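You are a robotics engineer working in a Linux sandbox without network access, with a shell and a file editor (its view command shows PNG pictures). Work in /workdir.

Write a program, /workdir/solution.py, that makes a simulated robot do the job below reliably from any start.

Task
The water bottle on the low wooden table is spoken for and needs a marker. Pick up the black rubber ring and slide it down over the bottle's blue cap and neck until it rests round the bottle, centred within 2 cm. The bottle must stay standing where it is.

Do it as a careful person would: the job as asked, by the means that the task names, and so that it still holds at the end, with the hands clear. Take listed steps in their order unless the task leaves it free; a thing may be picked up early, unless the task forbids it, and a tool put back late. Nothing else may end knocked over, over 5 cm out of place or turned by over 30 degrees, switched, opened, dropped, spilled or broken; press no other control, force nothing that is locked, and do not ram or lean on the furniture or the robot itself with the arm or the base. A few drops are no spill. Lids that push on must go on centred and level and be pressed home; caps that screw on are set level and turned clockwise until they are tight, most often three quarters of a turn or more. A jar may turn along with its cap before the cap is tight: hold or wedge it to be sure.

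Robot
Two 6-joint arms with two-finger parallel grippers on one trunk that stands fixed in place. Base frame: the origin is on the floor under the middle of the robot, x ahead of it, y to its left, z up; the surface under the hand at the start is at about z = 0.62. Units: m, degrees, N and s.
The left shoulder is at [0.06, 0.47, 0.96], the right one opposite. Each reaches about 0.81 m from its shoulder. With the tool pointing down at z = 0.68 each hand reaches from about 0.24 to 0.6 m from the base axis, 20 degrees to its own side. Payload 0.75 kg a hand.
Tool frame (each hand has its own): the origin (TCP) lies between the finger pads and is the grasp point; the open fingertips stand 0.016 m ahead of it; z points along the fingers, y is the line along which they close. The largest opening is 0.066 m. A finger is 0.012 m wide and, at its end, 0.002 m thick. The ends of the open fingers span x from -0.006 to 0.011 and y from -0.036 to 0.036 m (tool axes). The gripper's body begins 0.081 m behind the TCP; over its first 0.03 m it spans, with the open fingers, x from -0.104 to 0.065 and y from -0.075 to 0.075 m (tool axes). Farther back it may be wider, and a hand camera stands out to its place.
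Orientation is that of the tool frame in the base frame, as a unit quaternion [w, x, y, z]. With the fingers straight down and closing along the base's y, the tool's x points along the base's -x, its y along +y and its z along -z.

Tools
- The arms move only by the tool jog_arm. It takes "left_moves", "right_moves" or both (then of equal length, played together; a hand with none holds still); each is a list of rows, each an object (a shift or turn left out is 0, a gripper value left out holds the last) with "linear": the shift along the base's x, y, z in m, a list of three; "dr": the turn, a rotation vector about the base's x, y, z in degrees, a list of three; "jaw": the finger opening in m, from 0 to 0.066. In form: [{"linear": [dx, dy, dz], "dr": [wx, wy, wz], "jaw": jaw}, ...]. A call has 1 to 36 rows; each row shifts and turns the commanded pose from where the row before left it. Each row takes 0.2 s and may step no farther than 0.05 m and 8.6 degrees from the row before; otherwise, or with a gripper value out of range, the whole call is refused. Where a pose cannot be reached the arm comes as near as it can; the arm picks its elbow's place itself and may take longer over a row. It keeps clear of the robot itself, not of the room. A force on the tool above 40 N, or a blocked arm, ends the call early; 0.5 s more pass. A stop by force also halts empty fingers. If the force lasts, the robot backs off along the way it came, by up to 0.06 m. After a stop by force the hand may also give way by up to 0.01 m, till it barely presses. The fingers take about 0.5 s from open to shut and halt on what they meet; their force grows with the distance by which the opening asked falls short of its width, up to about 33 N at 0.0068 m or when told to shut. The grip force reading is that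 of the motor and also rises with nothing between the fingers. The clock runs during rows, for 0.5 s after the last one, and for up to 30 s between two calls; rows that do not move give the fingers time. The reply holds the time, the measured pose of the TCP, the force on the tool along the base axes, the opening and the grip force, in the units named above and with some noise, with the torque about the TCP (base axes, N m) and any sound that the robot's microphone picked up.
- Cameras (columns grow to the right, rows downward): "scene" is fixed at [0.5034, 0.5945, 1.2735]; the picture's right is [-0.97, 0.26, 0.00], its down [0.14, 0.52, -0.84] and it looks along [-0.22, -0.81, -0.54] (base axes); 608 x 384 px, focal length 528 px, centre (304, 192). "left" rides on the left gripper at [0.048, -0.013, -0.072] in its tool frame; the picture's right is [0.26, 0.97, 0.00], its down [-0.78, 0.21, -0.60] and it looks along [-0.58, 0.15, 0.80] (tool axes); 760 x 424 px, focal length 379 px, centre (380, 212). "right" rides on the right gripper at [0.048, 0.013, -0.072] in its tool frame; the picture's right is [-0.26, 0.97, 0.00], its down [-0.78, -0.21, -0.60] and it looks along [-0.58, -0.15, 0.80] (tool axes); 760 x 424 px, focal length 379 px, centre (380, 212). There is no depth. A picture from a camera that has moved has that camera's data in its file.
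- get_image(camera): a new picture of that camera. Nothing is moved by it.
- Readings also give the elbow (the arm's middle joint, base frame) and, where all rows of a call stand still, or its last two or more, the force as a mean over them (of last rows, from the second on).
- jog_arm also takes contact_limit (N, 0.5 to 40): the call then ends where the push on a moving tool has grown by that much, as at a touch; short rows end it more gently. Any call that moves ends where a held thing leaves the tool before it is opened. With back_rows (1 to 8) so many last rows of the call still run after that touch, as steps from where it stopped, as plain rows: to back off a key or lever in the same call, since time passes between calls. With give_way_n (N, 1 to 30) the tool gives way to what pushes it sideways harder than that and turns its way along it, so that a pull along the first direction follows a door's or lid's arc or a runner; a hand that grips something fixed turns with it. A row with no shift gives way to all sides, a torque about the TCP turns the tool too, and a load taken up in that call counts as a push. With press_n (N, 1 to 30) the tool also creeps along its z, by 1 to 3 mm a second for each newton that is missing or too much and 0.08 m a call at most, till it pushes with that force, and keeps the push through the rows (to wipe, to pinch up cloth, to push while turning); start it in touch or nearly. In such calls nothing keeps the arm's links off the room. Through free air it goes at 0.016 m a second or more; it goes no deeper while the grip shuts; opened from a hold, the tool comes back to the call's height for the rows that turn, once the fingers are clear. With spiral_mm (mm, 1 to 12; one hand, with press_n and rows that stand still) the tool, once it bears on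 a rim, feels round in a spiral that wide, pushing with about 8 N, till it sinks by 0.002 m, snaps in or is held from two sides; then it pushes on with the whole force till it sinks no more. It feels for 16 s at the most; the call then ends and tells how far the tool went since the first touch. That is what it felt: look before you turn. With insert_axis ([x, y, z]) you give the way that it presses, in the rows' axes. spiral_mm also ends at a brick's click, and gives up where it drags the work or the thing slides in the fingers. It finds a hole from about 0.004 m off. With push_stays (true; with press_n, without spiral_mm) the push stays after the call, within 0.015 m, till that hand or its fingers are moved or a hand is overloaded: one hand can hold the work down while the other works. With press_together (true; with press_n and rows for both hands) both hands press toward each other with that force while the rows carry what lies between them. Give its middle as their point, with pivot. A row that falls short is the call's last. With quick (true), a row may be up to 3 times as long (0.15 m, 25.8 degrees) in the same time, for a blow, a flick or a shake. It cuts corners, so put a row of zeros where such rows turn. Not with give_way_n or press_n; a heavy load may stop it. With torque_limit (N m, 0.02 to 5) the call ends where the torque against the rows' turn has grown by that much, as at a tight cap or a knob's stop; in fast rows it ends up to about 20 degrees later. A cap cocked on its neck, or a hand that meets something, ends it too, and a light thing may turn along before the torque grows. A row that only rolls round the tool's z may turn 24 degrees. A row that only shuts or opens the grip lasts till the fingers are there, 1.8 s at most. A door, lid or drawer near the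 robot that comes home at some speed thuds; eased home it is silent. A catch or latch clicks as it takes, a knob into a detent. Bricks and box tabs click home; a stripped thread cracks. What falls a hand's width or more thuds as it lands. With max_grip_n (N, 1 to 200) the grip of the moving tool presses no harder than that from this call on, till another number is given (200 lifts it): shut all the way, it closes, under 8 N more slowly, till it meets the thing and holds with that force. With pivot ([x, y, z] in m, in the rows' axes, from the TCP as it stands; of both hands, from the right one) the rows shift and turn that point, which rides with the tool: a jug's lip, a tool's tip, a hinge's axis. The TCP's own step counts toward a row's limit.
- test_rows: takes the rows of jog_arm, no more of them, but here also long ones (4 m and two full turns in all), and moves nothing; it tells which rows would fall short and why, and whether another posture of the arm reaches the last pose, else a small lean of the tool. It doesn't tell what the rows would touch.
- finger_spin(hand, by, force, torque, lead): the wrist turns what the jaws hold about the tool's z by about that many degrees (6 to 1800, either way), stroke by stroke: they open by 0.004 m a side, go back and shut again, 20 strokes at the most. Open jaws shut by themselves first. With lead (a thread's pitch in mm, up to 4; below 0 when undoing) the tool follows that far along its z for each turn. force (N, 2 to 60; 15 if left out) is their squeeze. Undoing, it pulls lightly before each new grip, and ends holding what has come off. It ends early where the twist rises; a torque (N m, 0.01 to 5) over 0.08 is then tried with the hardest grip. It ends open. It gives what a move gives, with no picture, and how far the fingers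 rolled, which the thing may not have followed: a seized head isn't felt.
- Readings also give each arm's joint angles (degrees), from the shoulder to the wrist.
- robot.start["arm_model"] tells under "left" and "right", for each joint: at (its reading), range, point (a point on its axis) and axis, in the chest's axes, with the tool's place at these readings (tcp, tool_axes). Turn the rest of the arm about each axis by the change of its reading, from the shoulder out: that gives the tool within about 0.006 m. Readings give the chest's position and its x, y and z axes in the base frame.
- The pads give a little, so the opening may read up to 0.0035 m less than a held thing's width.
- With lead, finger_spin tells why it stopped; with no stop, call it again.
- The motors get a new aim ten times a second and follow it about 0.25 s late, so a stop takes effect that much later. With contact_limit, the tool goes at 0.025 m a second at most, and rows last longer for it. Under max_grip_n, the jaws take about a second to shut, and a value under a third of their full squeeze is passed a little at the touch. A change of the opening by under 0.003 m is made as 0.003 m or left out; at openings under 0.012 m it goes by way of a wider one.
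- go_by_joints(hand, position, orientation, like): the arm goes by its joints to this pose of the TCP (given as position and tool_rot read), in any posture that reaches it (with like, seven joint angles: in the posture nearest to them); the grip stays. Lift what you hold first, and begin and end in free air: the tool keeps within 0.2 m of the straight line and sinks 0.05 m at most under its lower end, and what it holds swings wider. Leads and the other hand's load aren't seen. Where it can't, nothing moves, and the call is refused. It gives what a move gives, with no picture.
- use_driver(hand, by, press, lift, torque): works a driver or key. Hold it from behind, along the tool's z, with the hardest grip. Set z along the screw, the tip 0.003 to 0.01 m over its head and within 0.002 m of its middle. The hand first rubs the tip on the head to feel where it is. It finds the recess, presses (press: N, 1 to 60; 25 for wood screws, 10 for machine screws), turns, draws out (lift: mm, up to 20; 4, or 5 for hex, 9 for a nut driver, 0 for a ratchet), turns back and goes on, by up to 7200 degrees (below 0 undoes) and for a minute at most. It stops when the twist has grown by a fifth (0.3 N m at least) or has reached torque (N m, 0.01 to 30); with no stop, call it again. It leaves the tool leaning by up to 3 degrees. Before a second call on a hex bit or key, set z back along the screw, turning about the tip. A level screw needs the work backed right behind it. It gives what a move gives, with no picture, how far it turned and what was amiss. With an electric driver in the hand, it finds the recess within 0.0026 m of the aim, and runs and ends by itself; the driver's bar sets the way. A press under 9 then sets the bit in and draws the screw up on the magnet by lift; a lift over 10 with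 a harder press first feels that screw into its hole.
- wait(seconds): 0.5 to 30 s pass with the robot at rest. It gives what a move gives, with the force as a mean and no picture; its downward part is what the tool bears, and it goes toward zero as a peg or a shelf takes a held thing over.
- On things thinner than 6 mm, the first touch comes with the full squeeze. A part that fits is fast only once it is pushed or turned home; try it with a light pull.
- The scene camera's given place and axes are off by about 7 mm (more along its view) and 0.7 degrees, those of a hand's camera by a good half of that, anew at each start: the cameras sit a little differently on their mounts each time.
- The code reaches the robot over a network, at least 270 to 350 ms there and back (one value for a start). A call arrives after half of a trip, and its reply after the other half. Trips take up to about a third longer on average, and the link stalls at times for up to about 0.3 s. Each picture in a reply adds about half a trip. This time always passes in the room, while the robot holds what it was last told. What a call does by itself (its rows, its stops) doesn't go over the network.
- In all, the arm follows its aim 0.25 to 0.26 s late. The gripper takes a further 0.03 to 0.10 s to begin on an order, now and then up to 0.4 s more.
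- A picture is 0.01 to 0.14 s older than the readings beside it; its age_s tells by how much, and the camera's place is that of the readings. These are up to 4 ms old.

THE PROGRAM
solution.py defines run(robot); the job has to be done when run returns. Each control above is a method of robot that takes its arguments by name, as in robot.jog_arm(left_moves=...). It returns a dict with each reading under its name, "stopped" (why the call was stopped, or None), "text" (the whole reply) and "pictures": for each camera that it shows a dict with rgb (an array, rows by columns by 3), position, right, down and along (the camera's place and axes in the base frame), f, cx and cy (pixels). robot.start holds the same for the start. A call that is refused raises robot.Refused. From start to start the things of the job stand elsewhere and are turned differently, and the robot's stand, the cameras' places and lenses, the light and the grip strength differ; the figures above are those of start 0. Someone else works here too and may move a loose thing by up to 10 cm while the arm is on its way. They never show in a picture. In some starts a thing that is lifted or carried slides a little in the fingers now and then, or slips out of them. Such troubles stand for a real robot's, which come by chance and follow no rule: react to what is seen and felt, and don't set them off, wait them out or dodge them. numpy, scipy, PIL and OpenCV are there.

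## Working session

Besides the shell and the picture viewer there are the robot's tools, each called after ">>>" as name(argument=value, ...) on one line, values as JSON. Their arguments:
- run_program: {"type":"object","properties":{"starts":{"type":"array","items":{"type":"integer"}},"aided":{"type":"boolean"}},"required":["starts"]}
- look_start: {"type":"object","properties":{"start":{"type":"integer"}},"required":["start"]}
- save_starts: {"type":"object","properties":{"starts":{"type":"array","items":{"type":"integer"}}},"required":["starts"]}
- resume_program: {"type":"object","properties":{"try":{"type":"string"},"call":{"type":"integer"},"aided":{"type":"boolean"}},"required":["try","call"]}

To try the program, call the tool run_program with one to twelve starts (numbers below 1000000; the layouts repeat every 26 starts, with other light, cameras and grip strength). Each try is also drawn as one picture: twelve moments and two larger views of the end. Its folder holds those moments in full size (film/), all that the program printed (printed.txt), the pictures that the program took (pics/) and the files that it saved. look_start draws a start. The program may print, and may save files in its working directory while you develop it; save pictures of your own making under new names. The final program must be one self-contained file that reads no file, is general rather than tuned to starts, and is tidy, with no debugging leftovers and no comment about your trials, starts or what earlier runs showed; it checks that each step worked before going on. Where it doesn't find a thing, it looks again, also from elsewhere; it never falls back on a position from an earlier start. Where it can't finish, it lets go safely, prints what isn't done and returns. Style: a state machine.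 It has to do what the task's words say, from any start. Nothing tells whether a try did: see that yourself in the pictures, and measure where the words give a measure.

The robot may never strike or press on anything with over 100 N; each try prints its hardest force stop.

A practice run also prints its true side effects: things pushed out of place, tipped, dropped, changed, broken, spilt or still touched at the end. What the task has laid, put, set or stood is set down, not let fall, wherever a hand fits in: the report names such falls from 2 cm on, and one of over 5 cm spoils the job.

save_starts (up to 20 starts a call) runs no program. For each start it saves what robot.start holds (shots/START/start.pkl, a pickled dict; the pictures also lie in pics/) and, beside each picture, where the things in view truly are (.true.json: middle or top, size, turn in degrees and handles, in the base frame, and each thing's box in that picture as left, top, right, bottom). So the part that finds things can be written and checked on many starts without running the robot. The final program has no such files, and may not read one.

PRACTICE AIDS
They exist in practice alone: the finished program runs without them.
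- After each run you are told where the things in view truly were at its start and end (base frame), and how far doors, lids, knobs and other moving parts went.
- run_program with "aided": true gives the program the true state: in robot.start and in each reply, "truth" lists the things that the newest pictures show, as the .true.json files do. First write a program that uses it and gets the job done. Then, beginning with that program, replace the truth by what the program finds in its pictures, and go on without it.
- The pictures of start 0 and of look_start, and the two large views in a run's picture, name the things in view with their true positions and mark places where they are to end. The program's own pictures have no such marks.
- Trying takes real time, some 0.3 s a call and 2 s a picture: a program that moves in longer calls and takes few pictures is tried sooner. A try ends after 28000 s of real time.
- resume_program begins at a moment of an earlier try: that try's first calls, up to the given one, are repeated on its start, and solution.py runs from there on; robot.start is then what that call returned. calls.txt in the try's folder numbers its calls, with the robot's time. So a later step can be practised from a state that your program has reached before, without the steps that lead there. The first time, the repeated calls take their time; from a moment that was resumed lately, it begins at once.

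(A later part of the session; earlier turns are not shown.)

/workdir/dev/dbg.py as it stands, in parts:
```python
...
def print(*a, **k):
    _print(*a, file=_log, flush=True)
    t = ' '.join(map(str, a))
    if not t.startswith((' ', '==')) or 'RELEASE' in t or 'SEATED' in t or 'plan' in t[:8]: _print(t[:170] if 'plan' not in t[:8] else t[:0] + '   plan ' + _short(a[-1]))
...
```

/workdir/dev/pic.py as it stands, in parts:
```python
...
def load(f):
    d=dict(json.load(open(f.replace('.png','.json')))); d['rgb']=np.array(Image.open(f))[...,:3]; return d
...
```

```bash
cd /workdir; cat src/c_plan.py src/d_arm.py
```

```text
# ------------------------------------------------------------------ kinematics and planning

class Linkage:
    """An arm's kinematics. Joints: pan, shoulder, elbow (0 is straight), roll, pitch, twist."""

    FLANGE = np.array([[0.0, 0.0, 1.0], [0.0, 1.0, 0.0], [-1.0, 0.0, 0.0]])
    READINGS = [0, 1, 3, 4, 5, 6]
    LEAST_BEND = 18.0
    LEAST_MARGINS = np.array([3.0, 2.5, 8.0, 5.0, 3.0, 5.0])
    WANTED_MARGINS = np.array([12.0, 6.0, 30.0, 15.0, 12.0, 15.0])

    def __init__(self, start, side):
        model = start["arm_model"][side]
        points = np.array(model["point"])
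        shoulder, elbow, wrist = points[1], points[3], points[5]
        self.shoulder = shoulder + start["chest position"]
        self.upper = np.linalg.norm(elbow - shoulder)
        self.fore = np.linalg.norm(wrist - elbow)
        self.hand = np.linalg.norm(model["tcp"] - wrist)
        self.outward = 1 if side == "left" else -1
        self.signs = np.array([-1, 1, 1, -1, 1, -1]) if side == "left" else np.ones(6)
        self.sag = np.eye(3)  # from the hand as read to the true hand, for an arm that points ahead
        now = self.joints(model["tcp"] + np.array(start["chest position"]), np.transpose(model["tool_axes"]))
        crank = now[1] - model["at"][1]
        self.zero = np.array([0, crank, -crank, 0, 0, 0])
        limits = np.array(model["range"])[self.READINGS] + self.zero[:, None]
        self.low = np.maximum(limits[:, 0] + 0.1, [-120, -60, self.LEAST_BEND, -120, 11, -170])
        self.high = np.minimum(limits[:, 1] - 0.1, [120, 120, 150, 120, 122, 170])

    def from_readings(self, angles):
        return np.array(angles)[self.READINGS] * self.signs + self.zero

    def bearing(self, point):
        """The heading from the shoulder to a point."""
        return np.degrees(np.arctan2(point[..., 1] - self.shoulder[1], point[..., 0] - self.shoulder[0]))

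    def sag_at(self, tcp):
        """The rotation from the hand as read to the true hand."""
        bearing = self.bearing(tcp)
        return turn("z", bearing) @ self.sag @ turn("z", -bearing)

    def pose_as_read(self, q):
        forearm = turn("z", q[0]) @ turn("y", q[1] + q[2] - 90)
        axes = forearm @ turn("x", q[3]) @ turn("y", q[4]) @ turn("x", q[5]) @ self.FLANGE
        return self.elbow(q) + self.fore * forearm[:, 0] + self.hand * axes[:, 2], axes

    def pose(self, q):
        """Position and true axes of the tool."""
        tcp, axes = self.pose_as_read(q)
        return tcp, self.sag_at(tcp) @ axes

    def elbow(self, q):
        pan, lean = np.radians(q[..., 0]), np.radians(q[..., 1])
        way = np.stack([np.cos(pan) * np.sin(lean), np.sin(pan) * np.sin(lean), np.cos(lean)], -1)
        return self.shoulder + self.upper * way

    def joints(self, tcp, axes):
        """Joint angles for one or many tool poses. Toward a pose that is out of reach, the arm points."""
        axes = np.swapaxes(self.sag_at(tcp), -1, -2) @ axes
        x, y, z = np.moveaxis(tcp - self.hand * axes[..., 2] - self.shoulder, -1, 0)
        cosine = (x * x + y * y + z * z - self.upper ** 2 - self.fore ** 2) / (2 * self.upper * self.fore)
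        bend = np.arccos(np.clip(cosine, -1, np.cos(np.radians(self.LEAST_BEND))))
        lean = np.arctan2(np.hypot(x, y), z) - np.arctan2(
            self.fore * np.sin(bend), self.upper + self.fore * np.cos(bend))
        pan, lean, bend = np.degrees([np.arctan2(y, x), lean, bend])
        m = turn("y", 90 - lean - bend) @ turn("z", -pan) @ axes @ self.FLANGE.T
        wrist = np.degrees([np.arctan2(m[..., 1, 0], -m[..., 2, 0]), np.arccos(np.clip(m[..., 0, 0], -1, 1)),
                            np.arctan2(m[..., 0, 1], m[..., 0, 2])])
        return np.stack([pan, lean, bend, *wrist], -1)

    def ease(self, q):
        """1 or more where all joints are well within their ranges, 0 where one of them only just is."""
        margins = np.minimum(q - self.low, self.high - q)
        return ((margins - self.LEAST_MARGINS) / (self.WANTED_MARGINS - self.LEAST_MARGINS)).min(-1)

    def reaches(self, tips, axes):
        """A little more lenient than the planner, so that a plan is not dropped for a trifle."""
        return self.ease(self.joints(tips - axes @ TIP, axes)) > -0.15


# Balls that cover the left hand (tool x, y, z, radius), the forearm (share of its length, radius)
# and the bottle (depth under the cap's rim, radius).
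HAND_BALLS = np.array(
    [(0.055, -0.015, -0.080, 0.015), (-0.080, 0, -0.108, 0.034), (-0.045, 0, -0.120, 0.025),
     (0, 0, -0.085, 0.033), (0, 0, -0.120, 0.038), (0, 0, -0.160, 0.043), (0, 0, -0.200, 0.040)]
    + [(x, side * y, z, r) for side in (-1, 1) for x, y, z, r in
       [(0, 0.030, -0.005, 0.016), (0.014, 0.045, -0.045, 0.020), (-0.014, 0.045, -0.045, 0.020),
        (0, 0.032, -0.085, 0.030), (0.008, 0.062, -0.085, 0.022), (-0.008, 0.062, -0.085, 0.022)]])
FOREARM_BALLS = np.array([(0.12, 0.036), (0.25, 0.036), (0.38, 0.036), (0.52, 0.030), (0.68, 0.026)])
BOTTLE_BALLS = np.array([(0.010, 0.018), (0.030, 0.018), (0.050, 0.021), (0.070, 0.026), (0.090, 0.030),
                         (0.115, 0.031), (0.140, 0.031), (0.165, 0.031), (0.190, 0.031), (0.215, 0.031)])
PLATE_FRONT, PLATE_Z = 0.18, (0.78, 0.84)  # the robot's mounting plate

TILTS = np.arange(-40.0, 41.0, 2.5)
SWINGS = np.arange(-150.0, 151.0, 15.0)  # headings of the tool, counted from the arm's bearing
STANDOFFS = np.array([0.0, 0.05, 0.10])  # how far from the bottle the way down begins
RELAY_COST = 4.5
IMPOSSIBLE = 1000.0

Approach = namedtuple("Approach", "cost yaw tilt top")
Plan = namedtuple("Plan", "cost side pick spot put")


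def pose_margins(linkage, tips, axes, cap):
    """For many poses: the joints' ease and the arm's distances from the bottle and from the plate."""
    tcp = tips - axes @ TIP
    q = linkage.joints(tcp, axes)
    wrist = (tcp - linkage.hand * axes[..., 2])[..., None, :]
    hand = tcp[..., None, :] + (HAND_BALLS[:, :3] * [1, linkage.outward, 1]) @ np.swapaxes(axes, -1, -2)
    balls = np.concatenate([hand, wrist + FOREARM_BALLS[:, :1] * (linkage.elbow(q)[..., None, :] - wrist)], -2)
    radii = np.r_[HAND_BALLS[:, 3], FOREARM_BALLS[:, 1]]
    x, y, z = np.moveaxis(balls, -1, 0)
    aside = (x - cap[0]) ** 2 + (y - cap[1]) ** 2
    bottle = np.min([np.sqrt(aside + (z - CAP_Z + depth) ** 2) - r for depth, r in BOTTLE_BALLS], 0)
    plate = np.hypot(np.maximum(x - PLATE_FRONT, 0), z - np.clip(z, *PLATE_Z))
    return linkage.ease(q), (bottle - radii).min(-1), (plate - radii).min(-1)


def shortfall(value, least, wanted):
    """A cost that is 0 from the wanted value on, 1 at the least value and forbidding below that."""
    return np.clip((wanted - value) / (wanted - least), 0, None) ** 2 + IMPOSSIBLE * (value < least)


def table_approaches(linkage, spot, cap, swings=SWINGS, tilts=TILTS):
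    """For each tilt, the best way down to a spot on the table."""
    yaws = linkage.bearing(spot) + swings
    axes = attitude(*np.meshgrid(yaws, tilts))[:, :, None, None]
    hover = spot + axes @ HOVER
    top = hover + STANDOFFS[:, None, None] * unit((spot - cap) * [1, 1, 0])
    top[..., 2] = TRAVEL_Z
    low = spot + np.array([[0.0], [0.5]]) * (hover - spot)
    high = hover + np.linspace(0, 1, 6)[:, None] * (top - hover)
    joint, bottle, plate = (np.minimum(a.min(-1), b.min(-1)) for a, b in zip(
        pose_margins(linkage, low, axes, cap), pose_margins(linkage, high, axes, cap)))
    cost = (3 * shortfall(joint, 0.0, 1.0) + 14 * shortfall(bottle, 0.0, 0.05) + 3 * shortfall(plate, 0.02, 0.05)
            + (tilts[:, None, None] / 25) ** 2 + (tilts[:, None, None] / 32) ** 8
            + (swings[:, None] / 100) ** 2 + 4 * STANDOFFS)
    best = [np.unravel_index(c.argmin(), c.shape) for c in cost]
    return [Approach(cost[i, j, k], yaws[j], tilts[i], top[i, j, k, 0]) for i, (j, k) in enumerate(best)]


def cap_approaches(linkage, cap, tilts=TILTS):
    """For each tilt, the best heading with which to come down on the cap."""
    yaws = linkage.bearing(cap) + SWINGS
    axes = attitude(*np.meshgrid(yaws, tilts))[:, :, None]
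    ends = cap + axes @ HOVER * np.array([[1.0], [0.0], [0.0]]) + axes[..., 0] * np.array([[0.0], [0.02], [-0.01]])
    ends[..., 2] = TRAVEL_Z, CAP_Z, CAP_Z
    joint, _, plate = (m.min(-1) for m in pose_margins(linkage, ends, axes, cap))
    cost = (5 * shortfall(joint, 0.0, 1.0) + 3 * shortfall(plate, 0.02, 0.05)
            + (np.maximum(tilts, 0)[:, None] / 12) ** 2 + (SWINGS / 100) ** 2)
    return [Approach(cost[i, j], yaws[j], tilts[i], ends[i, j, 0]) for i, j in enumerate(cost.argmin(1))]


def best_pair(picks, puts):
    """The ring stays level only if it is put down with the tilt that it was picked up with."""
    return min(((a.cost + b.cost, a, b) for a, b in zip(picks, puts)), key=lambda option: option[0])


def make_plan(linkages, ring, cap, free_spots):
    """The easiest next move: to the cap, or first to a free spot from which the cap is easier. Or None."""
    picks = {side: table_approaches(linkage, ring, cap) for side, linkage in linkages.items()}
    puts = {side: cap_approaches(linkage, cap) for side, linkage in linkages.items()}
    plans = []
    for side in linkages:
        cost, pick, put = best_pair(picks[side], puts[side])
        plans.append(Plan(cost, side, pick, None, put))
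    easiest_pick = min(pick.cost for side in linkages for pick in picks[side])
    if min(plan.cost for plan in plans) > easiest_pick + RELAY_COST:
        for spot in sorted(free_spots, key=lambda spot: np.linalg.norm(spot - ring))[::1 + len(free_spots) // 60]:
            ways = {side: table_approaches(linkage, spot, cap, SWINGS[8:13:2]) for side, linkage in linkages.items()}
            onward = min(best_pair(ways[side], puts[side])[0] for side in linkages)
            for side in linkages:
                cost, pick, put = best_pair(picks[side], ways[side])
                cost += onward - min(put.cost / 2, 1) + RELAY_COST + np.linalg.norm(spot - ring)
                plans.append(Plan(cost, side, pick, spot, put))
    plan = min(plans, key=lambda plan: plan.cost)
    return plan if plan.cost < IMPOSSIBLE else None


# ------------------------------------------------------------------ moving an arm

class Setback(Exception):
    """A step did not work; the job goes back and tries again."""


class Arm:
    """An arm with its hand camera.

    Friction lets each joint stick anywhere within a band around its aim. So a joint that is to turn
    is aimed past the edge of that band, and one that is to rest is aimed at its middle.
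    """

    BANDS = np.array([0.15, 1.05, 0.25, 0.15, 0.2, 0.05])  # half their widths
    LEAST_TURNS = np.array([0.025, 0.03, 0.06, 0.15, 0.15, 0.3])
    STILL = {"linear": [0.0, 0.0, 0.0]}

    def __init__(self, robot, side):
        self.robot, self.side = robot, side
        self.linkage = Linkage(robot.start, side)
        self.read(robot.start)
        self.aim, self.way = self.q, np.zeros(6)
        self.jaw = self.opening  # as last asked for
        view = View(robot.start["pictures"][side])
        self.camera = self.in_tool(view.origin)
        self.tips, self.tips_quality = TIP, 0.0  # tool axes, as the hand camera sees them
        self.learn_tips(view)

    def read(self, reply):
        """Take the joint angles, refined by the finer reading of the position."""
        q = self.linkage.from_readings(reply[self.side + "_joint angles"])
        slopes = self.slopes(q, np.zeros(3))
        miss = reply[self.side + "_position"] - self.linkage.pose(q)[0]
        self.q = q + slopes.T @ np.linalg.solve(slopes @ slopes.T + 1e-6 * np.eye(3), miss)
        self.opening = reply[self.side + "_opening"]

    def slopes(self, q, point):
        """How far a point of the tool moves for a degree of each joint."""
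        places = [tcp + axes @ point for tcp, axes in map(self.linkage.pose, q + 0.01 * np.eye(7, 6))]
        return (np.array(places[:6]) - places[6]).T / 0.01

    @property
    def axes(self):
        return self.linkage.pose(self.q)[1]

    def place(self, point):
        """Where a point that is given in the tool's axes is."""
        tcp, axes = self.linkage.pose(self.q)
        return tcp + axes @ point

    def in_tool(self, place):
        tcp, axes = self.linkage.pose(self.q)
        return (place - tcp) @ axes

    def look(self):
        view = View(self.robot.get_image(camera=self.side)["pictures"][self.side])
        tcp = self.linkage.pose(self.q)[0]
        view.turn_about(tcp, self.linkage.sag_at(tcp))
        return view

    def learn_tips(self, view):
        """Measure the open fingertips, and keep the result if no picture has shown them more clearly."""
        tips = locate_fingertips(view, self.place(TIP), self.axes, self.opening)
        if tips.quality > self.tips_quality:
            self.tips, self.tips_quality = self.in_tool(view.base(tips.centre)), tips.quality

    def learn_sag(self, view, upright):
        """Correct the hand's attitude, and the view, by a direction in the picture that is truly upright."""
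        tcp = self.linkage.pose(self.q)[0]
        if angle_between(view.axes @ upright, UP) < 10:
            change, bearing = align(view.axes @ upright, UP), self.linkage.bearing(tcp)
            self.linkage.sag = turn("z", -bearing) @ change @ turn("z", bearing) @ self.linkage.sag
            view.turn_about(tcp, change)

    def jog(self, rows):
        for first in range(0, len(rows), 36):
            reply = self.robot.jog_arm(**{self.side + "_moves": rows[first:first + 36]})
            self.read(reply)
            if reply["stopped"]:
                self.aim, self.way = self.q, np.zeros(6)
                raise Setback(f"the {self.side} arm was stopped: {reply['stopped']}")

    def set_jaw(self, opening):
        self.jaw = opening
        self.jog([{"jaw": opening}] + [self.STILL] * 4)

    def follow(self, path, row_length):
        """Lead the joints along a list of angles, allowing for how far their load now holds them off."""
        load = self.aim - self.way * self.BANDS - self.q
        goal, rows, self.way = self.q, [], np.zeros(6)
        for q in np.clip(path, self.linkage.low, self.linkage.high):
            turns = np.abs(q - goal) > self.LEAST_TURNS
            self.way, goal = np.where(turns, np.sign(q - goal), self.way), np.where(turns, q, goal)
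            aim = np.clip(goal + load + self.way * self.BANDS, self.linkage.low, self.linkage.high)
            (tcp, axes), (next_tcp, next_axes) = map(self.linkage.pose_as_read, (self.aim, aim))
            shift, twist = next_tcp - tcp, rotation_vector(axes, next_axes)
            parts = 1 + int(max(np.linalg.norm(shift) / row_length, np.linalg.norm(twist) / 8))
            rows += [{"linear": (shift / parts).tolist(), "dr": (twist / parts).tolist()}] * parts
            self.aim = aim
        self.jog(rows + [self.STILL])
        if np.linalg.norm(self.linkage.pose(goal)[0] - self.linkage.pose(self.q)[0]) > 0.04:
            self.aim, self.way = self.q, np.zeros(6)
            raise Setback(f"the {self.side} arm fell short")

    def move(self, point, goal, axes, step=0.03):
        """Take a point of the tool to a goal in a straight line, while the tool turns to the given axes."""
        start, start_axes = self.place(point), self.axes
        end = self.linkage.joints(goal - axes @ point, axes)
        swing = (end[0] - end[5]) - (self.q[0] - self.q[5])
        rest = rotation_vector(turn("z", swing) @ start_axes, axes)
        count = 2 + int(1.5 * max(np.linalg.norm(goal - start) / step, (abs(swing) + np.linalg.norm(rest)) / 7))
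        shares = 0.5 - 0.5 * np.cos(np.linspace(0, np.pi, count + 1)[1:, None])
        all_axes = (Rotation.from_rotvec(shares * rest, degrees=True).as_matrix()
                    @ turn("z", shares[:, 0] * swing) @ start_axes)
        self.follow(self.linkage.joints(start + shares * (goal - start) - all_axes @ point, all_axes), 1.2 * step)

    def nudge(self, point, goal, gain=0.7):
        """A short move with the wrist at rest. The shoulder sets the height; it won't turn back for a trifle."""
        slopes, miss = self.slopes(self.q, point)[:, :3], goal - self.place(point)
        turns = gain * np.linalg.solve(slopes, miss)
        rise = miss[2] - slopes[2, 2] * turns[2]
        turns[1] = 0 if 0 < rise < 0.003 else rise / slopes[2, 1]
        self.follow([self.q + np.r_[turns, 0, 0, 0]], 0.008)

    def step(self, point, goal, axes):
        """Move or nudge, as the distance asks."""
        if np.linalg.norm(goal - self.place(point)) > 0.011:
            self.move(point, goal, axes, step=0.015)
        else:
            self.nudge(point, goal)

    def shoulder_line(self, point):
        """The way that the shoulder alone raises a point of the tool, for each unit of height."""
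        slope = self.slopes(self.q, point)[:, 1]
        return slope / slope[2]

    def park(self):
        """Stand high up at the arm's own side, out of the other arm's way and of the scene camera's view."""
        goal = np.array([0.29, 0.62 * self.linkage.outward, 0.97])
        if np.linalg.norm(self.place(TIP) - goal) > 0.03:
            self.move(TIP, goal, attitude(self.linkage.bearing(goal), 0), step=0.04)
```

```bash
cd /workdir; cat src/e_job.py; cat dev/build.sh; ls dev runs
```

```text
# ------------------------------------------------------------------ the job

def grasp_point(tilt):
    """Where the ring's middle belongs in the grip, from the middle of the fingertips' ends, in tool axes."""
    lower_corner = np.array([np.sign(tilt) * TIP_HALF_WIDTH, 0.0, 0.0])
    inward = lower_corner[0] * max(1 - abs(tilt) / 35, 0)
    return lower_corner + np.array([inward, 0.0, RING_HALF - TIP_CLEARANCE]) @ attitude(0, tilt)


class Job:
    """Each state is a method that returns the next state. A Setback in any of them leads to recover."""

    MOST_SETBACKS = 12
    MOST_PICKS = 10
    MOST_SKEW = 18  # of the ring in the grip
    LOOKOUTS = [(0.27, 0.03, 10), (0.27, 0.19, -20), (0.31, 0.27, 0), (0.27, 0.43, -10)]  # x, outward y, tilt

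    def __init__(self, robot):
        self.robot = robot
        self.arms = {side: Arm(robot, side) for side in ("left", "right")}
        self.arm = self.arms["left"]
        self.ring = self.cap = None  # rough places, from the survey
        self.free_spots = []
        self.offset = np.zeros(3)  # from the survey's places to where the hand has to go
        self.plan = None
        self.low_at = None  # spot and approach, while the hand is down at the table
        self.lying = None  # the ring's middle on the table, as the hand camera sees it
        self.held = None  # the ring in the grip, in the camera's axes
        self.held_at = self.held_normal = None  # its middle and its axis, in the tool's axes
        self.seat = None  # where its middle comes to rest on the cap, while the hand is there
        self.setbacks = self.picks = self.seatings = 0

    def run(self):
        state = self.survey
        while state is not None:
            try:
                state = state()
            except (Setback, self.robot.Refused) as setback:
                print(f"Setback in {state.__name__}: {setback}")
                self.setbacks += 1
                state = self.recover
                if self.setbacks > self.MOST_SETBACKS + 5:
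                    print("Not done: the ring is not on the bottle, and the arm cannot get clear.")
                    return

    # -- states

    def survey(self):
        """Find ring and cap, from further places if need be."""
        if self.setbacks > self.MOST_SETBACKS or self.picks >= self.MOST_PICKS:
            return self.give_up
        ring, cap, views = None, None, []
        for view in self.outlooks():
            views.append(view)
            ring = find_ring(view) if ring is None else ring
            cap = find_cap(view) if cap is None else cap
            if ring is not None and cap is not None:
                self.ring, self.cap, self.free_spots = ring, cap, find_free_spots(views, ring)
                return self.choose
        print(f"The {'ring' if ring is None else 'bottle'} is nowhere to be seen on the table.")
        return self.give_up

    def choose(self):
        """Choose the arm and its attitudes."""
        linkages = {side: arm.linkage for side, arm in self.arms.items()}
        self.plan = make_plan(linkages, self.ring + self.offset, self.bottle(),
                              [spot + self.offset for spot in self.free_spots])
        if self.plan is None:
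            print("No arm can take the ring to the cap without touching the bottle.")
            return self.give_up
        self.arm = self.arms[self.plan.side]
        return self.approach

    def approach(self):
        """Bring the open hand over the ring, and measure fingertips and ring from there."""
        arm, pick = self.arm, self.plan.pick
        self.park_others()
        arm.set_jaw(JAW_OPEN)
        self.go_down(self.ring + self.offset, pick)
        if arm.tips_quality < 0.85:
            arm.learn_tips(arm.look())
        if arm.tips_quality < 0.6:
            raise Setback("the fingertips are not clear in any picture")
        self.measure_lying_ring(self.ring + self.offset, 0.04)
        axes = attitude(pick.yaw, pick.tilt)
        spot = self.lying - axes @ (arm.tips + grasp_point(pick.tilt) - TIP)
        self.offset, self.low_at = spot - self.ring, (spot, pick)
        if not arm.linkage.reaches(spot, axes):
            raise Setback("the ring is out of reach with this attitude")
        if self.plan.spot is None and not self.plan_put():
            raise Setback("the cap is out of reach with this attitude")
        return self.close_in

    def close_in(self):
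        """Step by step, bring the fingertips down on either side of the ring."""
        arm, pick = self.arm, self.plan.pick
        axes, point = attitude(pick.yaw, pick.tilt), arm.tips + grasp_point(pick.tilt)
        way_up = axes @ HOVER / (axes @ HOVER)[2]
        last_steps = 0
        for _ in range(16):
            miss = arm.place(point) - self.lying
            gap, aside = miss[2], np.linalg.norm((miss - max(miss[2], 0) * way_up)[:2])
            if (gap < 0.0006 and aside < 0.0013) or (last_steps >= 3 and gap < 0.0012 and aside < 0.0022):
                return self.grip
            if last_steps >= 6:
                break
            next_gap = max(0.42 * gap - 0.001, 0.009 if aside > 0.004 + 0.2 * gap else 0.0)
            last_steps += next_gap == 0
            arm.step(point, self.lying + next_gap * way_up, axes)
            self.measure_lying_ring(self.lying, 0.012)
        raise Setback("the fingers did not get round the ring")

    def grip(self):
        """Close the fingers. The ring still lies on the table, so its height tells how it is squashed."""
        arm = self.arm
        self.picks += 1
        arm.set_jaw(JAW_HOLD)
        view = arm.look()
        y_axis, squashes = self.closing_line(view), 1 - arm.opening / RING_WIDTH + np.array([-0.025, 0.015])
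        start = Fit(view.local(arm.place(arm.tips + grasp_point(self.plan.pick.tilt))), view.axes.T @ UP)
        fits = [fit_ring(view, start._replace(shape=squash), y_axis, tilt_stiffness=300) for squash in squashes]
        squash = np.interp(self.lying[2], [view.base(fit.centre)[2] for fit in fits], squashes)
        ring = fit_ring(view, fits[0]._replace(shape=squash), y_axis, (4, 2), tilt_stiffness=300)
        if ring.quality < 0.4 or np.linalg.norm(ring.centre - start.centre) > 0.004:
            raise Setback("the ring is not between the fingertips")
        self.hold(view, ring)
        return self.lift

    def lift(self):
        """Raise the ring to travelling height, and see how it is held."""
        self.go_up()
        self.measure_held_ring(self.arm.look())
        if self.plan.spot is not None:
            return self.set_down
        skew = angle_between(attitude(0, self.plan.pick.tilt) @ self.held_normal, UP)
        if self.setbacks > self.MOST_SETBACKS or skew > self.MOST_SKEW:
            return self.choose_spot
        return self.carry

    def choose_spot(self):
        """Choose where to lay down a ring that cannot go on as planned."""
        self.cap, tilt = self.cap_in_scene(), np.array([self.plan.pick.tilt])
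        spots = [spot + self.offset for spot in [self.ring] + self.free_spots]
        wanted = spots[0] if self.plan.spot is None else self.plan.spot
        puts = [table_approaches(self.arm.linkage, spot, self.bottle(), tilts=tilt)[0] for spot in spots]
        best = np.argmin([put.cost + 10 * np.linalg.norm(spot - wanted) for spot, put in zip(spots, puts)])
        self.plan = self.plan._replace(spot=spots[best], put=puts[best])
        return self.set_down

    def set_down(self):
        """Lay the ring on the table, to take it anew from there."""
        arm, put, spot = self.arm, self.plan.put, self.plan.spot
        self.go_down(spot, put)
        for gap in (0.025, 0.009, 0.002, 0.0, 0.0):
            if arm.place(TIP)[2] > spot[2] + gap + 0.001:
                arm.step(TIP, spot + gap * UP, attitude(put.yaw, put.tilt))
        self.held = None
        arm.set_jaw(JAW_OPEN)
        self.go_up()
        return self.survey

    def carry(self):
        """Take the ring over the bottle and find the cap in the hand's picture."""
        arm = self.arm
        self.cap = self.cap_in_scene()
        if not self.plan_put():
            return self.choose_spot
        for shift in 0.06 * np.array([(0, 0, 0), (1, 0, 0), (0, 1, 0), (-1, 0, 0), (0, -1, 0)]):
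            put = self.plan.put
            arm.move(arm.tips, put.top + shift, attitude(put.yaw, put.tilt))
            view = arm.look()
            self.measure_held_ring(view)
            for place in (self.bottle() + shift, find_cap(view)):
                if place is not None and self.measure_seat(view, place, 0.04):
                    surprise = (self.seat - self.bottle()) * [1, 1, 0]
                    if np.linalg.norm(surprise) > 0.03:
                        self.cap = self.cap + surprise
                        raise Setback("the bottle has moved")
                    self.offset = self.offset + surprise
                    return self.lower if self.plan_put() else self.choose_spot
        raise Setback("the cap is not in the hand's picture")

    def lower(self):
        """Step by step, bring the ring level and close over the cap, keeping the cap in sight."""
        arm, put = self.arm, self.plan.put
        axes = attitude(put.yaw, put.tilt)
        for gap, aside in ((0.04, 0.042), (0.022, 0.036)):
            level = align(arm.axes @ self.held_normal, UP) @ arm.axes
            if arm.linkage.reaches(self.seat, level):
                axes = level
            self.sight_cap(gap, aside, axes, 0.02)
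        return self.sight

    def sight(self):
        """Measure the cap from either side of the seat, so that the errors of the way there cancel."""
        arm, axes = self.arm, self.arm.axes
        places, seats = [], []
        for aside in (-0.018, 0.018):
            self.sight_cap(0.011, aside, axes, 0.006)
            places.append(arm.place(self.held_at))
            seats.append(self.seat)
        across_cap = (places[1] - places[0])[:2]
        share = (self.seat - places[0])[:2] @ across_cap / (across_cap @ across_cap)
        self.seat = seats[0] + share * (seats[1] - seats[0])
        return self.centre

    def centre(self):
        """Bring the ring just over the seat, on the line along which the shoulder alone will lower it."""
        arm = self.arm
        for attempt in range(16):
            way_up, miss = arm.shoulder_line(self.held_at), arm.place(self.held_at) - self.seat
            gap, aside = miss[2], np.linalg.norm(miss - miss[2] * way_up)
            if gap < 0.008 and aside < 0.0002 + 0.00003 * attempt:
                return self.seat_ring
            arm.nudge(self.held_at, self.seat + np.clip(gap if aside > 0.003 else 0.55 * gap, 0.005, 0.012) * way_up)
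            if aside < 0.003:
                self.measure_held_ring(arm.look(), 300)
        raise Setback("the ring did not get over the middle of the cap")

    def seat_ring(self):
        """By the shoulder alone, take the ring down onto the cap. If it strays, lift it and aim anew."""
        arm = self.arm
        self.seatings += 1
        for _ in range(6):
            if arm.place(self.held_at)[2] > self.seat[2] + 0.0017:
                arm.nudge(self.held_at, self.seat + 0.001 * UP, gain=0)
        if not shows_cap(arm.look(), self.seat - SEAT_HEIGHT * UP):
            raise Setback("the cap is not under the ring")
        miss = arm.place(self.held_at) - self.seat
        if miss[2] < 0.0025 and np.linalg.norm(miss[:2]) < 0.0003 + 0.00015 * self.seatings:
            return self.release
        if self.seatings % 6 == 0:
            raise Setback("the ring does not come to rest on the cap")
        arm.nudge(self.held_at, self.seat + 0.012 * UP, gain=0)
        return self.sight

    def release(self):
        """Open the fingers by degrees, so that the ring does not spring off centre."""
        self.held = None
        while self.arm.opening < JAW_FREE and self.arm.jaw < JAW_OPEN:
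            self.arm.set_jaw(max(self.arm.jaw, self.arm.opening) + JAW_STEP)
        self.arm.set_jaw(JAW_WIDE)
        return self.verify

    def verify(self):
        """With the fingers clear of it, see that the ring stays on the cap."""
        arm, seat = self.arm, self.seat
        self.seat = None
        arm.move(arm.tips, np.append(seat[:2], max(seat[2] + 0.02, arm.place(arm.tips)[2])), arm.axes, step=0.01)
        self.robot.wait(seconds=1.0)
        view = arm.look()
        ring = locate_seated_ring(view, seat, self.closing_line(view))
        miss = view.base(ring.centre) - seat
        if ring.quality < 0.35 or np.linalg.norm(miss) > 0.02:
            raise Setback("the ring is not on the cap")
        print(f"The ring rests on the cap, {1000 * np.linalg.norm(miss[:2]):.0f} mm off the bottle's axis and "
              f"{angle_between(view.axes @ ring.normal, UP):.0f} degrees off level. Its hole is narrower than "
              "the cap, so it has not gone down the neck.")
        return self.withdraw

    def withdraw(self):
        """Take the hand away, and see that the ring has not come down meanwhile."""
        self.go_up()
        self.arm.park()
        if find_ring(self.scene()) is not None:
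            raise Setback("the ring lies on the table again")

    def recover(self):
        """Go on with the ring if the hand still has it; else get clear and look for it anew."""
        if self.held is not None:
            self.measure_held_ring(self.arm.look())
            if self.plan.spot is None:
                return self.lift
            self.go_up()
            return self.choose_spot
        if self.seat is not None:
            return self.release
        if self.low_at is not None and self.arm.place(TIP)[2] < self.low_at[0][2] + 0.015:
            self.arm.set_jaw(JAW_OPEN)
        self.go_up()
        return self.survey

    def give_up(self):
        print("Not done: the ring is not on the bottle.")
        self.arm.park()

    # -- planning and moving

    def plan_put(self):
        """Choose the heading for the cap, if the arm reaches it with the ring level."""
        put = cap_approaches(self.arm.linkage, self.bottle(), np.array([self.plan.pick.tilt]))[0]
        self.plan = self.plan._replace(put=put)
        return put.cost < IMPOSSIBLE

    def sight_cap(self, gap, aside, axes, within):
        """Hold the ring over the cap, but aside from the camera's line of sight to it, and measure the seat."""
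        arm, rim = self.arm, self.seat - SEAT_HEIGHT * UP
        to_camera = axes @ (arm.camera - self.held_at)
        place = rim + aside * unit(np.cross(axes[:, 1], UP)) + to_camera * (gap + SEAT_HEIGHT) / to_camera[2]
        for _ in range(3):
            if np.linalg.norm(arm.place(self.held_at) - place) > 0.003:
                arm.move(self.held_at, place, axes, step=0.012)
        view = arm.look()
        self.measure_held_ring(view, 60 if gap > 0.02 else 300)
        if not self.measure_seat(view, rim, within):
            raise Setback("the cap is not where it was")

    def park_others(self):
        for arm in self.arms.values():
            if arm is not self.arm:
                arm.park()

    def go_down(self, spot, approach):
        """Go over a spot and down to the hovering place, with an eye on the scene."""
        axes = attitude(approach.yaw, approach.tilt)
        hover = spot + axes @ HOVER
        for share in (0.0, 0.45, 1.0):
            self.arm.move(TIP, approach.top + share * (hover - approach.top), axes)
            self.low_at = spot, approach
            if self.things_moved():
                raise Setback("the ring or the bottle has moved")

    def go_up(self):
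        """Rise to travelling height, from the table by the way that keeps farthest from the bottle."""
        arm = self.arm
        if self.low_at is not None and arm.place(TIP)[2] < TRAVEL_Z - 0.02:
            spot, approach = self.low_at
            swing = np.array([approach.yaw - arm.linkage.bearing(spot)])
            self.cap = self.cap_in_scene()
            top = table_approaches(arm.linkage, spot, self.bottle(), swing, np.array([approach.tilt]))[0].top
            axes = attitude(approach.yaw, approach.tilt)
            hover = spot + axes @ HOVER
            if arm.place(TIP)[2] < hover[2] - 0.015:
                arm.move(TIP, hover, axes, step=0.015)
            arm.move(TIP, top, axes)
        if arm.place(TIP)[2] < TRAVEL_Z - 0.012:
            arm.move(TIP, np.append(arm.place(TIP)[:2], TRAVEL_Z), arm.axes, step=0.015)
        self.low_at = self.seat = None

    # -- seeing

    def scene(self):
        return View(self.robot.get_image(camera="scene")["pictures"]["scene"])

    def outlooks(self):
        """Views of the table: the scene as it is, then with the arms away, then from each hand's lookouts."""
        yield self.scene()
        for arm in self.arms.values():
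            arm.park()
        yield self.scene()
        for arm in self.arms.values():
            self.arm = arm
            self.park_others()
            arm.set_jaw(JAW_WIDE)
            for x, y, tilt in self.LOOKOUTS:
                place = np.array([x, y * arm.linkage.outward, 1.05])
                arm.move(TIP, place, attitude(arm.linkage.bearing(place), tilt), step=0.04)
                yield arm.look()

    def bottle(self):
        return self.cap + self.offset * [1, 1, 0]

    def cap_in_scene(self):
        cap = find_cap(self.scene())
        return self.cap if cap is None or np.linalg.norm(cap - self.cap) < 0.015 else cap

    def things_moved(self):
        view = self.scene()
        ring, cap = find_ring(view) if self.held is None else None, find_cap(view)
        return any(now is not None and np.linalg.norm(now - before) > 0.015
                   for now, before in ((ring, self.ring), (cap, self.cap)))

    def closing_line(self, view):
        return view.axes.T @ self.arm.axes[:, 1]

    def hold(self, view, ring):
        """Note how the ring sits in the grip."""
        self.held, self.held_at = ring, self.arm.in_tool(view.base(ring.centre))
        self.held_normal = self.arm.axes.T @ view.axes @ ring.normal

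    def measure_lying_ring(self, expected, within):
        """The ring's middle, from the hand's picture. The ring also shows which way is up."""
        view = self.arm.look()
        for place in (expected, find_ring(view, least_score=0.35)):
            if place is not None:
                start = Fit(view.local(place), view.axes.T @ UP)
                ring = fit_ring(view, start, self.closing_line(view), (14, 8, 4, 2), tilt_stiffness=20)
                if ring.quality > 0.5 and np.linalg.norm(view.base(ring.centre) - expected) < within:
                    self.arm.learn_sag(view, ring.normal)
                    self.lying = view.base(ring.centre)
                    return
        raise Setback("the ring is not where it was")

    def measure_held_ring(self, view, tilt_stiffness=60):
        """Follow the ring as it slides and turns in the fingers."""
        y_axis, before = self.closing_line(view), self.held
        ring = fit_ring(view, before, y_axis, (6, 3, 2), (2000, tilt_stiffness))
        if ring.quality < 0.5:
            turns = Rotation.from_rotvec(np.outer([0, -20, 20, -45, 45], y_axis), degrees=True)
            fits = [fit_ring(view, before._replace(normal=normal), y_axis, (20, 12, 6, 3, 2), (2000, 2))
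                    for normal in turns.apply(before.normal)]
            ring = max([ring] + fits, key=lambda fit: fit.quality)
        if ring.quality < 0.3 or np.linalg.norm(ring.centre - before.centre) > 0.012:
            self.held = None
            raise Setback("the ring has left the fingers")
        self.hold(view, ring)

    def measure_seat(self, view, expected, within):
        """Measure the seat, if enough of the cap's rim shows. From afar, the cap also shows which way is up."""
        arm, from_afar = self.arm, within > 0.01
        hidden = hidden_pixels(view, self.held, view.local(arm.place(arm.tips)), view.axes.T @ arm.axes, arm.opening)
        cap = locate_cap(view, expected, within, self.closing_line(view), hidden, 30.0 if from_afar else 1e3)
        if cap.quality < 0.18 or np.abs(view.base(cap.centre) - expected).max() > 1.2 * within:
            return False
        if from_afar:
            arm.learn_sag(view, cap.normal)
        self.seat = view.base(cap.centre) + SEAT_HEIGHT * UP
        return True


def run(robot):
    Job(robot).run()
#!/bin/sh
cd /workdir
cat src/a_base.py src/b_see.py src/c_plan.py src/d_arm.py src/e_job.py > solution.py
[ "$1" = dev ] && cat dev/dbg.py >> solution.py
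python3 -c "import solution" && rm -rf __pycache__
dev:
build.sh
dbg.py
e1.py
e10.py
e11.py
e12.py
e13.py
e14.py
e15.py
e2.py
e3.py
e4.py
e5.py
e6.py
e7.py
e8.py
e9.py
lg.sh
lib0.py
m.png
m.py
m4.png
mont.py
pic.py
reach.py
scene0.png
scene1.png
scene2.png
sil.py
src_ctx2
src_ctx3
src_ctx4
summ.py
t.py
t6.py
tfing.py
tfit.py
tlook.py
tpark.py
tplan.py
tring.py
tsee.py
tsq.py
ttips.py
vis0.py
z.png
z.py
zz.py

runs:
003_start11
004_start11
005_start11
006_start11
007_start11
008_start11
009_start11
010_start11
011_start11
012_start11
013_start11
014_start11
015_start11
016_start11
017_start11
018_start0
019_start11
019_start13
020_start13
021_start13
022_start13
023_start1
023_start11
023_start13
024_start1
025_start11
026_start13
027_start0
027_start1
027_start13
027_start2
027_start3
027_start4
027_start5
027_start6
028_start4
028_start5
029_start0
029_start10
029_start2
029_start3
029_start4
029_start7
029_start8
029_start9
030_start10
030_start12
030_start14
030_start15
030_start16
030_start3
030_start4
030_start7
```

```bash
cd /workdir; cat dev/dbg.py dev/lg.sh dev/tring.py; ls runs/030_start10 | head -30; python3 - <<'E'
import json,glob
for s in range(26):
    f=glob.glob(f'shots/{s}/pics/*scene*.true.json')
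    d=json.load(open(f[0]))
    if s==0: print(d)
    items=d if isinstance(d,list) else d.get('things',d)
    print(s,[(t.get('name'),t.get('size')) for t in items])
E
```

```text
# ---- development wrapper
np.set_printoptions(precision=2, suppress=True, linewidth=220)
_log = open('log.txt', 'w'); _print = print
def print(*a, **k):
    _print(*a, file=_log, flush=True)
    t = ' '.join(map(str, a))
    if not t.startswith((' ', '==')) or 'RELEASE' in t or 'SEATED' in t or 'plan' in t[:8]: _print(t[:170] if 'plan' not in t[:8] else t[:0] + '   plan ' + _short(a[-1]))
def _short(p): return 'None' if p is None else f'{p.side} c{p.cost:.1f} yaw {p.pick.yaw:.0f} tilt {p.pick.tilt} spot {p.spot}'
class _Spy:
    def __init__(s, r): s._r = r; s.last = dict(r.start); s.n = 0
    def __getattr__(s, k):
        a = getattr(s._r, k)
        if k in ('jog_arm', 'get_image', 'wait'):
            def f(**kw):
                r = a(**kw); s.n += 1; s.last.update(r); return r
            return f
        return a
def _tr():
    o = ''
    for t in SPY.last.get('truth', []):
        if 'ring' in t['name']: o += f" ring{t['centre']} t{t['tilt']}"
        if 'bottle' in t['name']: o += f" bot{t['centre'][:2]} t{t['tilt']}"
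    return o
def _wrap(cls, name, after=None, before=None):
    f = getattr(cls, name) if cls else globals()[name]
    def g(*a, **k):
        if before: before(*a, **k)
        r = f(*a, **k)
        if after: after(r, *a, **k)
        return r
    g.__name__ = name
    setattr(cls, name, g) if cls else globals().__setitem__(name, g)
for _n in 'survey choose approach close_in grip lift set_down carry lower release verify withdraw recover give_up choose_spot seat_ring sight centre'.split():
    if hasattr(Job, _n): _wrap(Job, _n, before=lambda *a, _n=_n, **k: print(f'== {_n} #{SPY.n} t={SPY.last["clock"]}', _tr()))
def _fol(r, s, path, *a):
    q = path[-1]; e = s.linkage.pose(s.q)[0] - s.linkage.pose(q)[0]
    print(f'   mv #{SPY.n} {s.side[0]} n{len(path)} to', s.place(TIP) * 1000, 'err', e * 1000, 'dq', s.q - q, 'load', s.aim - s.q - s.way * s.BANDS, 'F', SPY.last[s.side + '_ft_force'], f'e{s.linkage.ease(s.q):.2f} op {s.opening*1000:.1f}')
_wrap(Arm, 'follow', _fol)
def _fit(tag):
    def f(r, view, *a, **k):
      if not _inside[0]: print(f'   {tag} #{SPY.n}', r.centre * 1000, 'base', view.base(r.centre) * 1000, 'n', np.degrees(view.axes @ r.normal)[:2], f'sh {r.shape:.3f} q {r.quality:.2f}', _tr())
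    return f
_wrap(None, 'fit_ring', _fit('ring')); _wrap(None, 'locate_fingertips', _fit('tips'))
_lc, _fc, _inside = locate_cap, fit_cap, [False]
def locate_cap(view, *a, **k):
    _inside[0] = True; r = _lc(view, *a, **k); _inside[0] = False; _fit('CAP')(r, view); return r
def fit_cap(view, *a, **k):
    r = _fc(view, *a, **k)
    if not _inside[0]: _fit('cap')(r, view)
    return r
_wrap(None, 'make_plan', lambda r, L, ring, cap, *a, **k: print('   plan', ring * 1000, cap * 1000, r))
_wrap(Arm, 'learn_sag', lambda r, s, *a: print('      sag', Rotation.from_matrix(s.linkage.sag).as_rotvec(degrees=True)))
_wrap(Arm, 'set_jaw', lambda r, s, *o: print('   jaw', o, s.opening, SPY.last[s.side + '_grasp_force'], _tr()))
def _sr(r, view, seat, *a): print('   SEATED', (view.base(r.centre) - seat) * 1000, 'in tool', (view.base(r.centre) - seat) @ JOB.arm.axes * 1000, 'normal', np.degrees(view.axes @ r.normal @ attitude(JOB.plan.put.yaw, 0))[:2], f'q {r.quality:.2f}', _tr())
_ls = locate_seated_ring
def locate_seated_ring(*a):
    _inside[0] = True; r = _ls(*a); _inside[0] = False; _sr(r, *a); return r
_wrap(Job, 'sight', lambda r, s: print('   sighted', s.seat * 1000))
def _st(s, point, goal, *a, **k): print('   step', (goal - s.place(point)) * 1000)
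_wrap(Arm, 'step', before=_st)
_wrap(Job, 'approach', lambda r, s: print('   offset', s.offset * 1000))
_wrap(Job, 'release', before=lambda s: print('   RELEASE miss', (s.arm.place(s.held_at) - s.seat) * 1000, 'seatings', s.seatings, 'q', s.arm.q))
import pickle
def _save(s):
    d = {k: v for k, v in vars(s).items() if k not in ('robot', 'arms', 'arm')}
    d['plan'] = [tuple(x) if isinstance(x, tuple) else x for x in s.plan]; d['held'] = tuple(s.held)
    d['_arm'] = {k: v for k, v in vars(s.arm).items() if k not in ('robot', 'linkage')}; d['_link'] = vars(s.arm.linkage)
    pickle.dump(d, open(f'state_{SPY.n}.pkl', 'wb'))
_wrap(Job, 'release', before=lambda s: s.held is not None and _save(s))
def restore(robot, blob):
    global SPY, JOB
    SPY = _Spy(robot); d = pickle.loads(blob); JOB = j = Job.__new__(Job)
    j.arm = a = Arm.__new__(Arm); vars(a).update(d.pop('_arm')); a.linkage = Linkage.__new__(Linkage); vars(a.linkage).update(d.pop('_link'))
    vars(j).update(d); j.robot = a.robot = SPY; j.arms = {a.side: a}; j.held = Fit(*j.held)
    j.plan = Plan(*[Approach(*x) if isinstance(x, tuple) else x for x in j.plan]); SPY.last.setdefault('clock', 0)
    return j
def run(robot):
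    global SPY, JOB
    SPY = _Spy(robot)
    JOB = Job(SPY); JOB.run()
    print('end', SPY.n, SPY.last['clock'], _tr())
#!/bin/sh
# lg.sh run from-pattern lines
grep -v "^      sag" /workdir/runs/$1/log.txt | grep -m${4:-1} -A ${3:-30} "$2" | sed -e 's/\[ */[/g; s/  */ /g; s/ bot\[.*//' | cut -c1-${W:-170}
import sys,re; sys.path.insert(0,'dev')
from pic import *
exec(open('src/a_base.py').read()); exec(open('src/b_see.py').read())
np.set_printoptions(precision=2,suppress=True,linewidth=200)
def logged(run,n):
    l=[l for l in open(f'runs/{run}/log.txt') if l.startswith(f'   ring #{n} ')][-1]
    a=[np.array(x.split(),float) for x in re.findall(r'\[([^\],]*)\]',l)[:3]]
    return a[0]/1000,np.radians(a[2]),float(re.search(r'sh (\S+)',l)[1])
def yax(v,side): return unit(np.array([0.97,0.21,0.15]) if side=='left' else np.array([0.97,-0.21,-0.15]))
if __name__=='__main__':
  tiles=[]
  for run,n in [(a.split(':')[0],int(a.split(':')[1])) for a in sys.argv[1:]]:
    fn=pics(run)[n]; v=View(load(fn)); c,nn,sh=logged(run,n); y=yax(v,'left' if 'left' in fn else 'right')
    f=fit_ring(v,Fit(c,v.axes.T@UP,sh),y,(4,2,2),2,1e4); print(run,n,c*1000,f.centre*1000,f.quality)
    p,_=ring_outline(v,f.centre,frame(f.normal,y),f.shape); o=np.round(v.pixels(f.centre)).astype(int)-80; o=np.maximum(o,0)
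    im=(255*(v.rgb[o[1]:o[1]+160,o[0]:o[0]+160]/255)**.55).astype(np.uint8); im=cv2.resize(im,None,fx=4,fy=4,interpolation=cv2.INTER_CUBIC)
    for q in p: cv2.circle(im,tuple(np.round((q-o+.5)*4-.5).astype(int).tolist()),1,(255,0,0),-1)
    tiles.append(im)
  Image.fromarray(np.vstack([np.hstack(tiles[i:i+2]) for i in range(0,len(tiles),2)])).save('dev/z.png')
calls.txt
film
film.png
log.txt
pics
printed.txt
solution.py
state_140.pkl
{'time_s': 0.0, 'things': [{'name': 'rubber sealing ring', 'centre': [0.362, 0.0, 0.623], 'size': [0.036, 0.036, 0.005], 'yaw': 124.0, 'tilt': 0, 'foot_top_z': [0.62, 0.625], 'box': [286, 314, 308, 331]}, {'name': 'water bottle', 'centre': [0.513, 0.015, 0.733], 'size': [0.06, 0.057, 0.227], 'yaw': -29.0, 'tilt': 0, 'foot_top_z': [0.62, 0.847], 'box': [176, 228, 225, 364]}, {'name': 'copper washer', 'centre': [0.399, -0.187, 0.622], 'size': [0.032, 0.032, 0.003], 'yaw': 45.0, 'tilt': 0, 'foot_top_z': [0.62, 0.623], 'box': [245, 250, 262, 261]}]}
0 [('rubber sealing ring', [0.036, 0.036, 0.005]), ('water bottle', [0.06, 0.057, 0.227]), ('copper washer', [0.032, 0.032, 0.003])]
1 [('rubber sealing ring', [0.036, 0.036, 0.005]), ('water bottle', [0.06, 0.057, 0.227])]
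2 [('rubber sealing ring', [0.036, 0.036, 0.005]), ('water bottle', [0.06, 0.057, 0.227]), ('copper washer', [0.032, 0.032, 0.003])]
3 [('rubber sealing ring', [0.036, 0.036, 0.005]), ('water bottle', [0.06, 0.057, 0.227]), ('copper washer', [0.032, 0.032, 0.003])]
4 [('rubber sealing ring', [0.036, 0.036, 0.005]), ('water bottle', [0.06, 0.057, 0.227]), ('copper washer', [0.032, 0.032, 0.003])]
5 [('rubber sealing ring', [0.036, 0.036, 0.005]), ('water bottle', [0.06, 0.057, 0.227]), ('copper washer', [0.032, 0.032, 0.003])]
6 [('rubber sealing ring', [0.036, 0.036, 0.005]), ('water bottle', [0.06, 0.057, 0.227]), ('copper washer', [0.032, 0.032, 0.003])]
7 [('rubber sealing ring', [0.036, 0.036, 0.005]), ('water bottle', [0.06, 0.057, 0.227])]
8 [('rubber sealing ring', [0.036, 0.036, 0.005]), ('water bottle', [0.06, 0.057, 0.227]), ('copper washer', [0.032, 0.032, 0.003])]
9 [('rubber sealing ring', [0.036, 0.036, 0.005]), ('water bottle', [0.06, 0.057, 0.227]), ('copper washer', [0.032, 0.032, 0.003])]
10 [('rubber sealing ring', [0.036, 0.036, 0.005]), ('water bottle', [0.06, 0.057, 0.227])]
11 [('rubber sealing ring', [0.036, 0.036, 0.005]), ('water bottle', [0.06, 0.057, 0.227]), ('copper washer', [0.032, 0.032, 0.003])]
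12 [('rubber sealing ring', [0.036, 0.036, 0.005]), ('water bottle', [0.06, 0.057, 0.227]), ('copper washer', [0.032, 0.032, 0.003])]
13 [('rubber sealing ring', [0.036, 0.036, 0.005]), ('water bottle', [0.06, 0.057, 0.227])]
14 [('rubber sealing ring', [0.036, 0.036, 0.005]), ('water bottle', [0.06, 0.057, 0.227])]
15 [('rubber sealing ring', [0.036, 0.036, 0.005]), ('water bottle', [0.06, 0.057, 0.227]), ('copper washer', [0.032, 0.032, 0.003])]
16 [('rubber sealing ring', [0.036, 0.036, 0.005]), ('water bottle', [0.06, 0.057, 0.227])]
17 [('rubber sealing ring', [0.036, 0.036, 0.005]), ('water bottle', [0.06, 0.057, 0.227])]
18 [('rubber sealing ring', [0.036, 0.036, 0.005]), ('water bottle', [0.06, 0.057, 0.227]), ('copper washer', [0.032, 0.032, 0.003])]
19 [('rubber sealing ring', [0.036, 0.036, 0.005]), ('water bottle', [0.06, 0.057, 0.227]), ('copper washer', [0.032, 0.032, 0.003])]
20 [('rubber sealing ring', [0.036, 0.036, 0.005]), ('water bottle', [0.06, 0.057, 0.227]), ('copper washer', [0.032, 0.032, 0.003])]
21 [('rubber sealing ring', [0.036, 0.036, 0.005]), ('water bottle', [0.06, 0.057, 0.227])]
22 [('rubber sealing ring', [0.036, 0.036, 0.005]), ('water bottle', [0.06, 0.057, 0.227]), ('copper washer', [0.032, 0.032, 0.003])]
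23 [('rubber sealing ring', [0.036, 0.036, 0.005]), ('water bottle', [0.06, 0.057, 0.227]), ('copper washer', [0.032, 0.032, 0.003])]
24 [('rubber sealing ring', [0.036, 0.036, 0.005]), ('water bottle', [0.06, 0.057, 0.227]), ('copper washer', [0.032, 0.032, 0.003])]
25 [('rubber sealing ring', [0.036, 0.036, 0.005]), ('water bottle', [0.06, 0.057, 0.227])]
```

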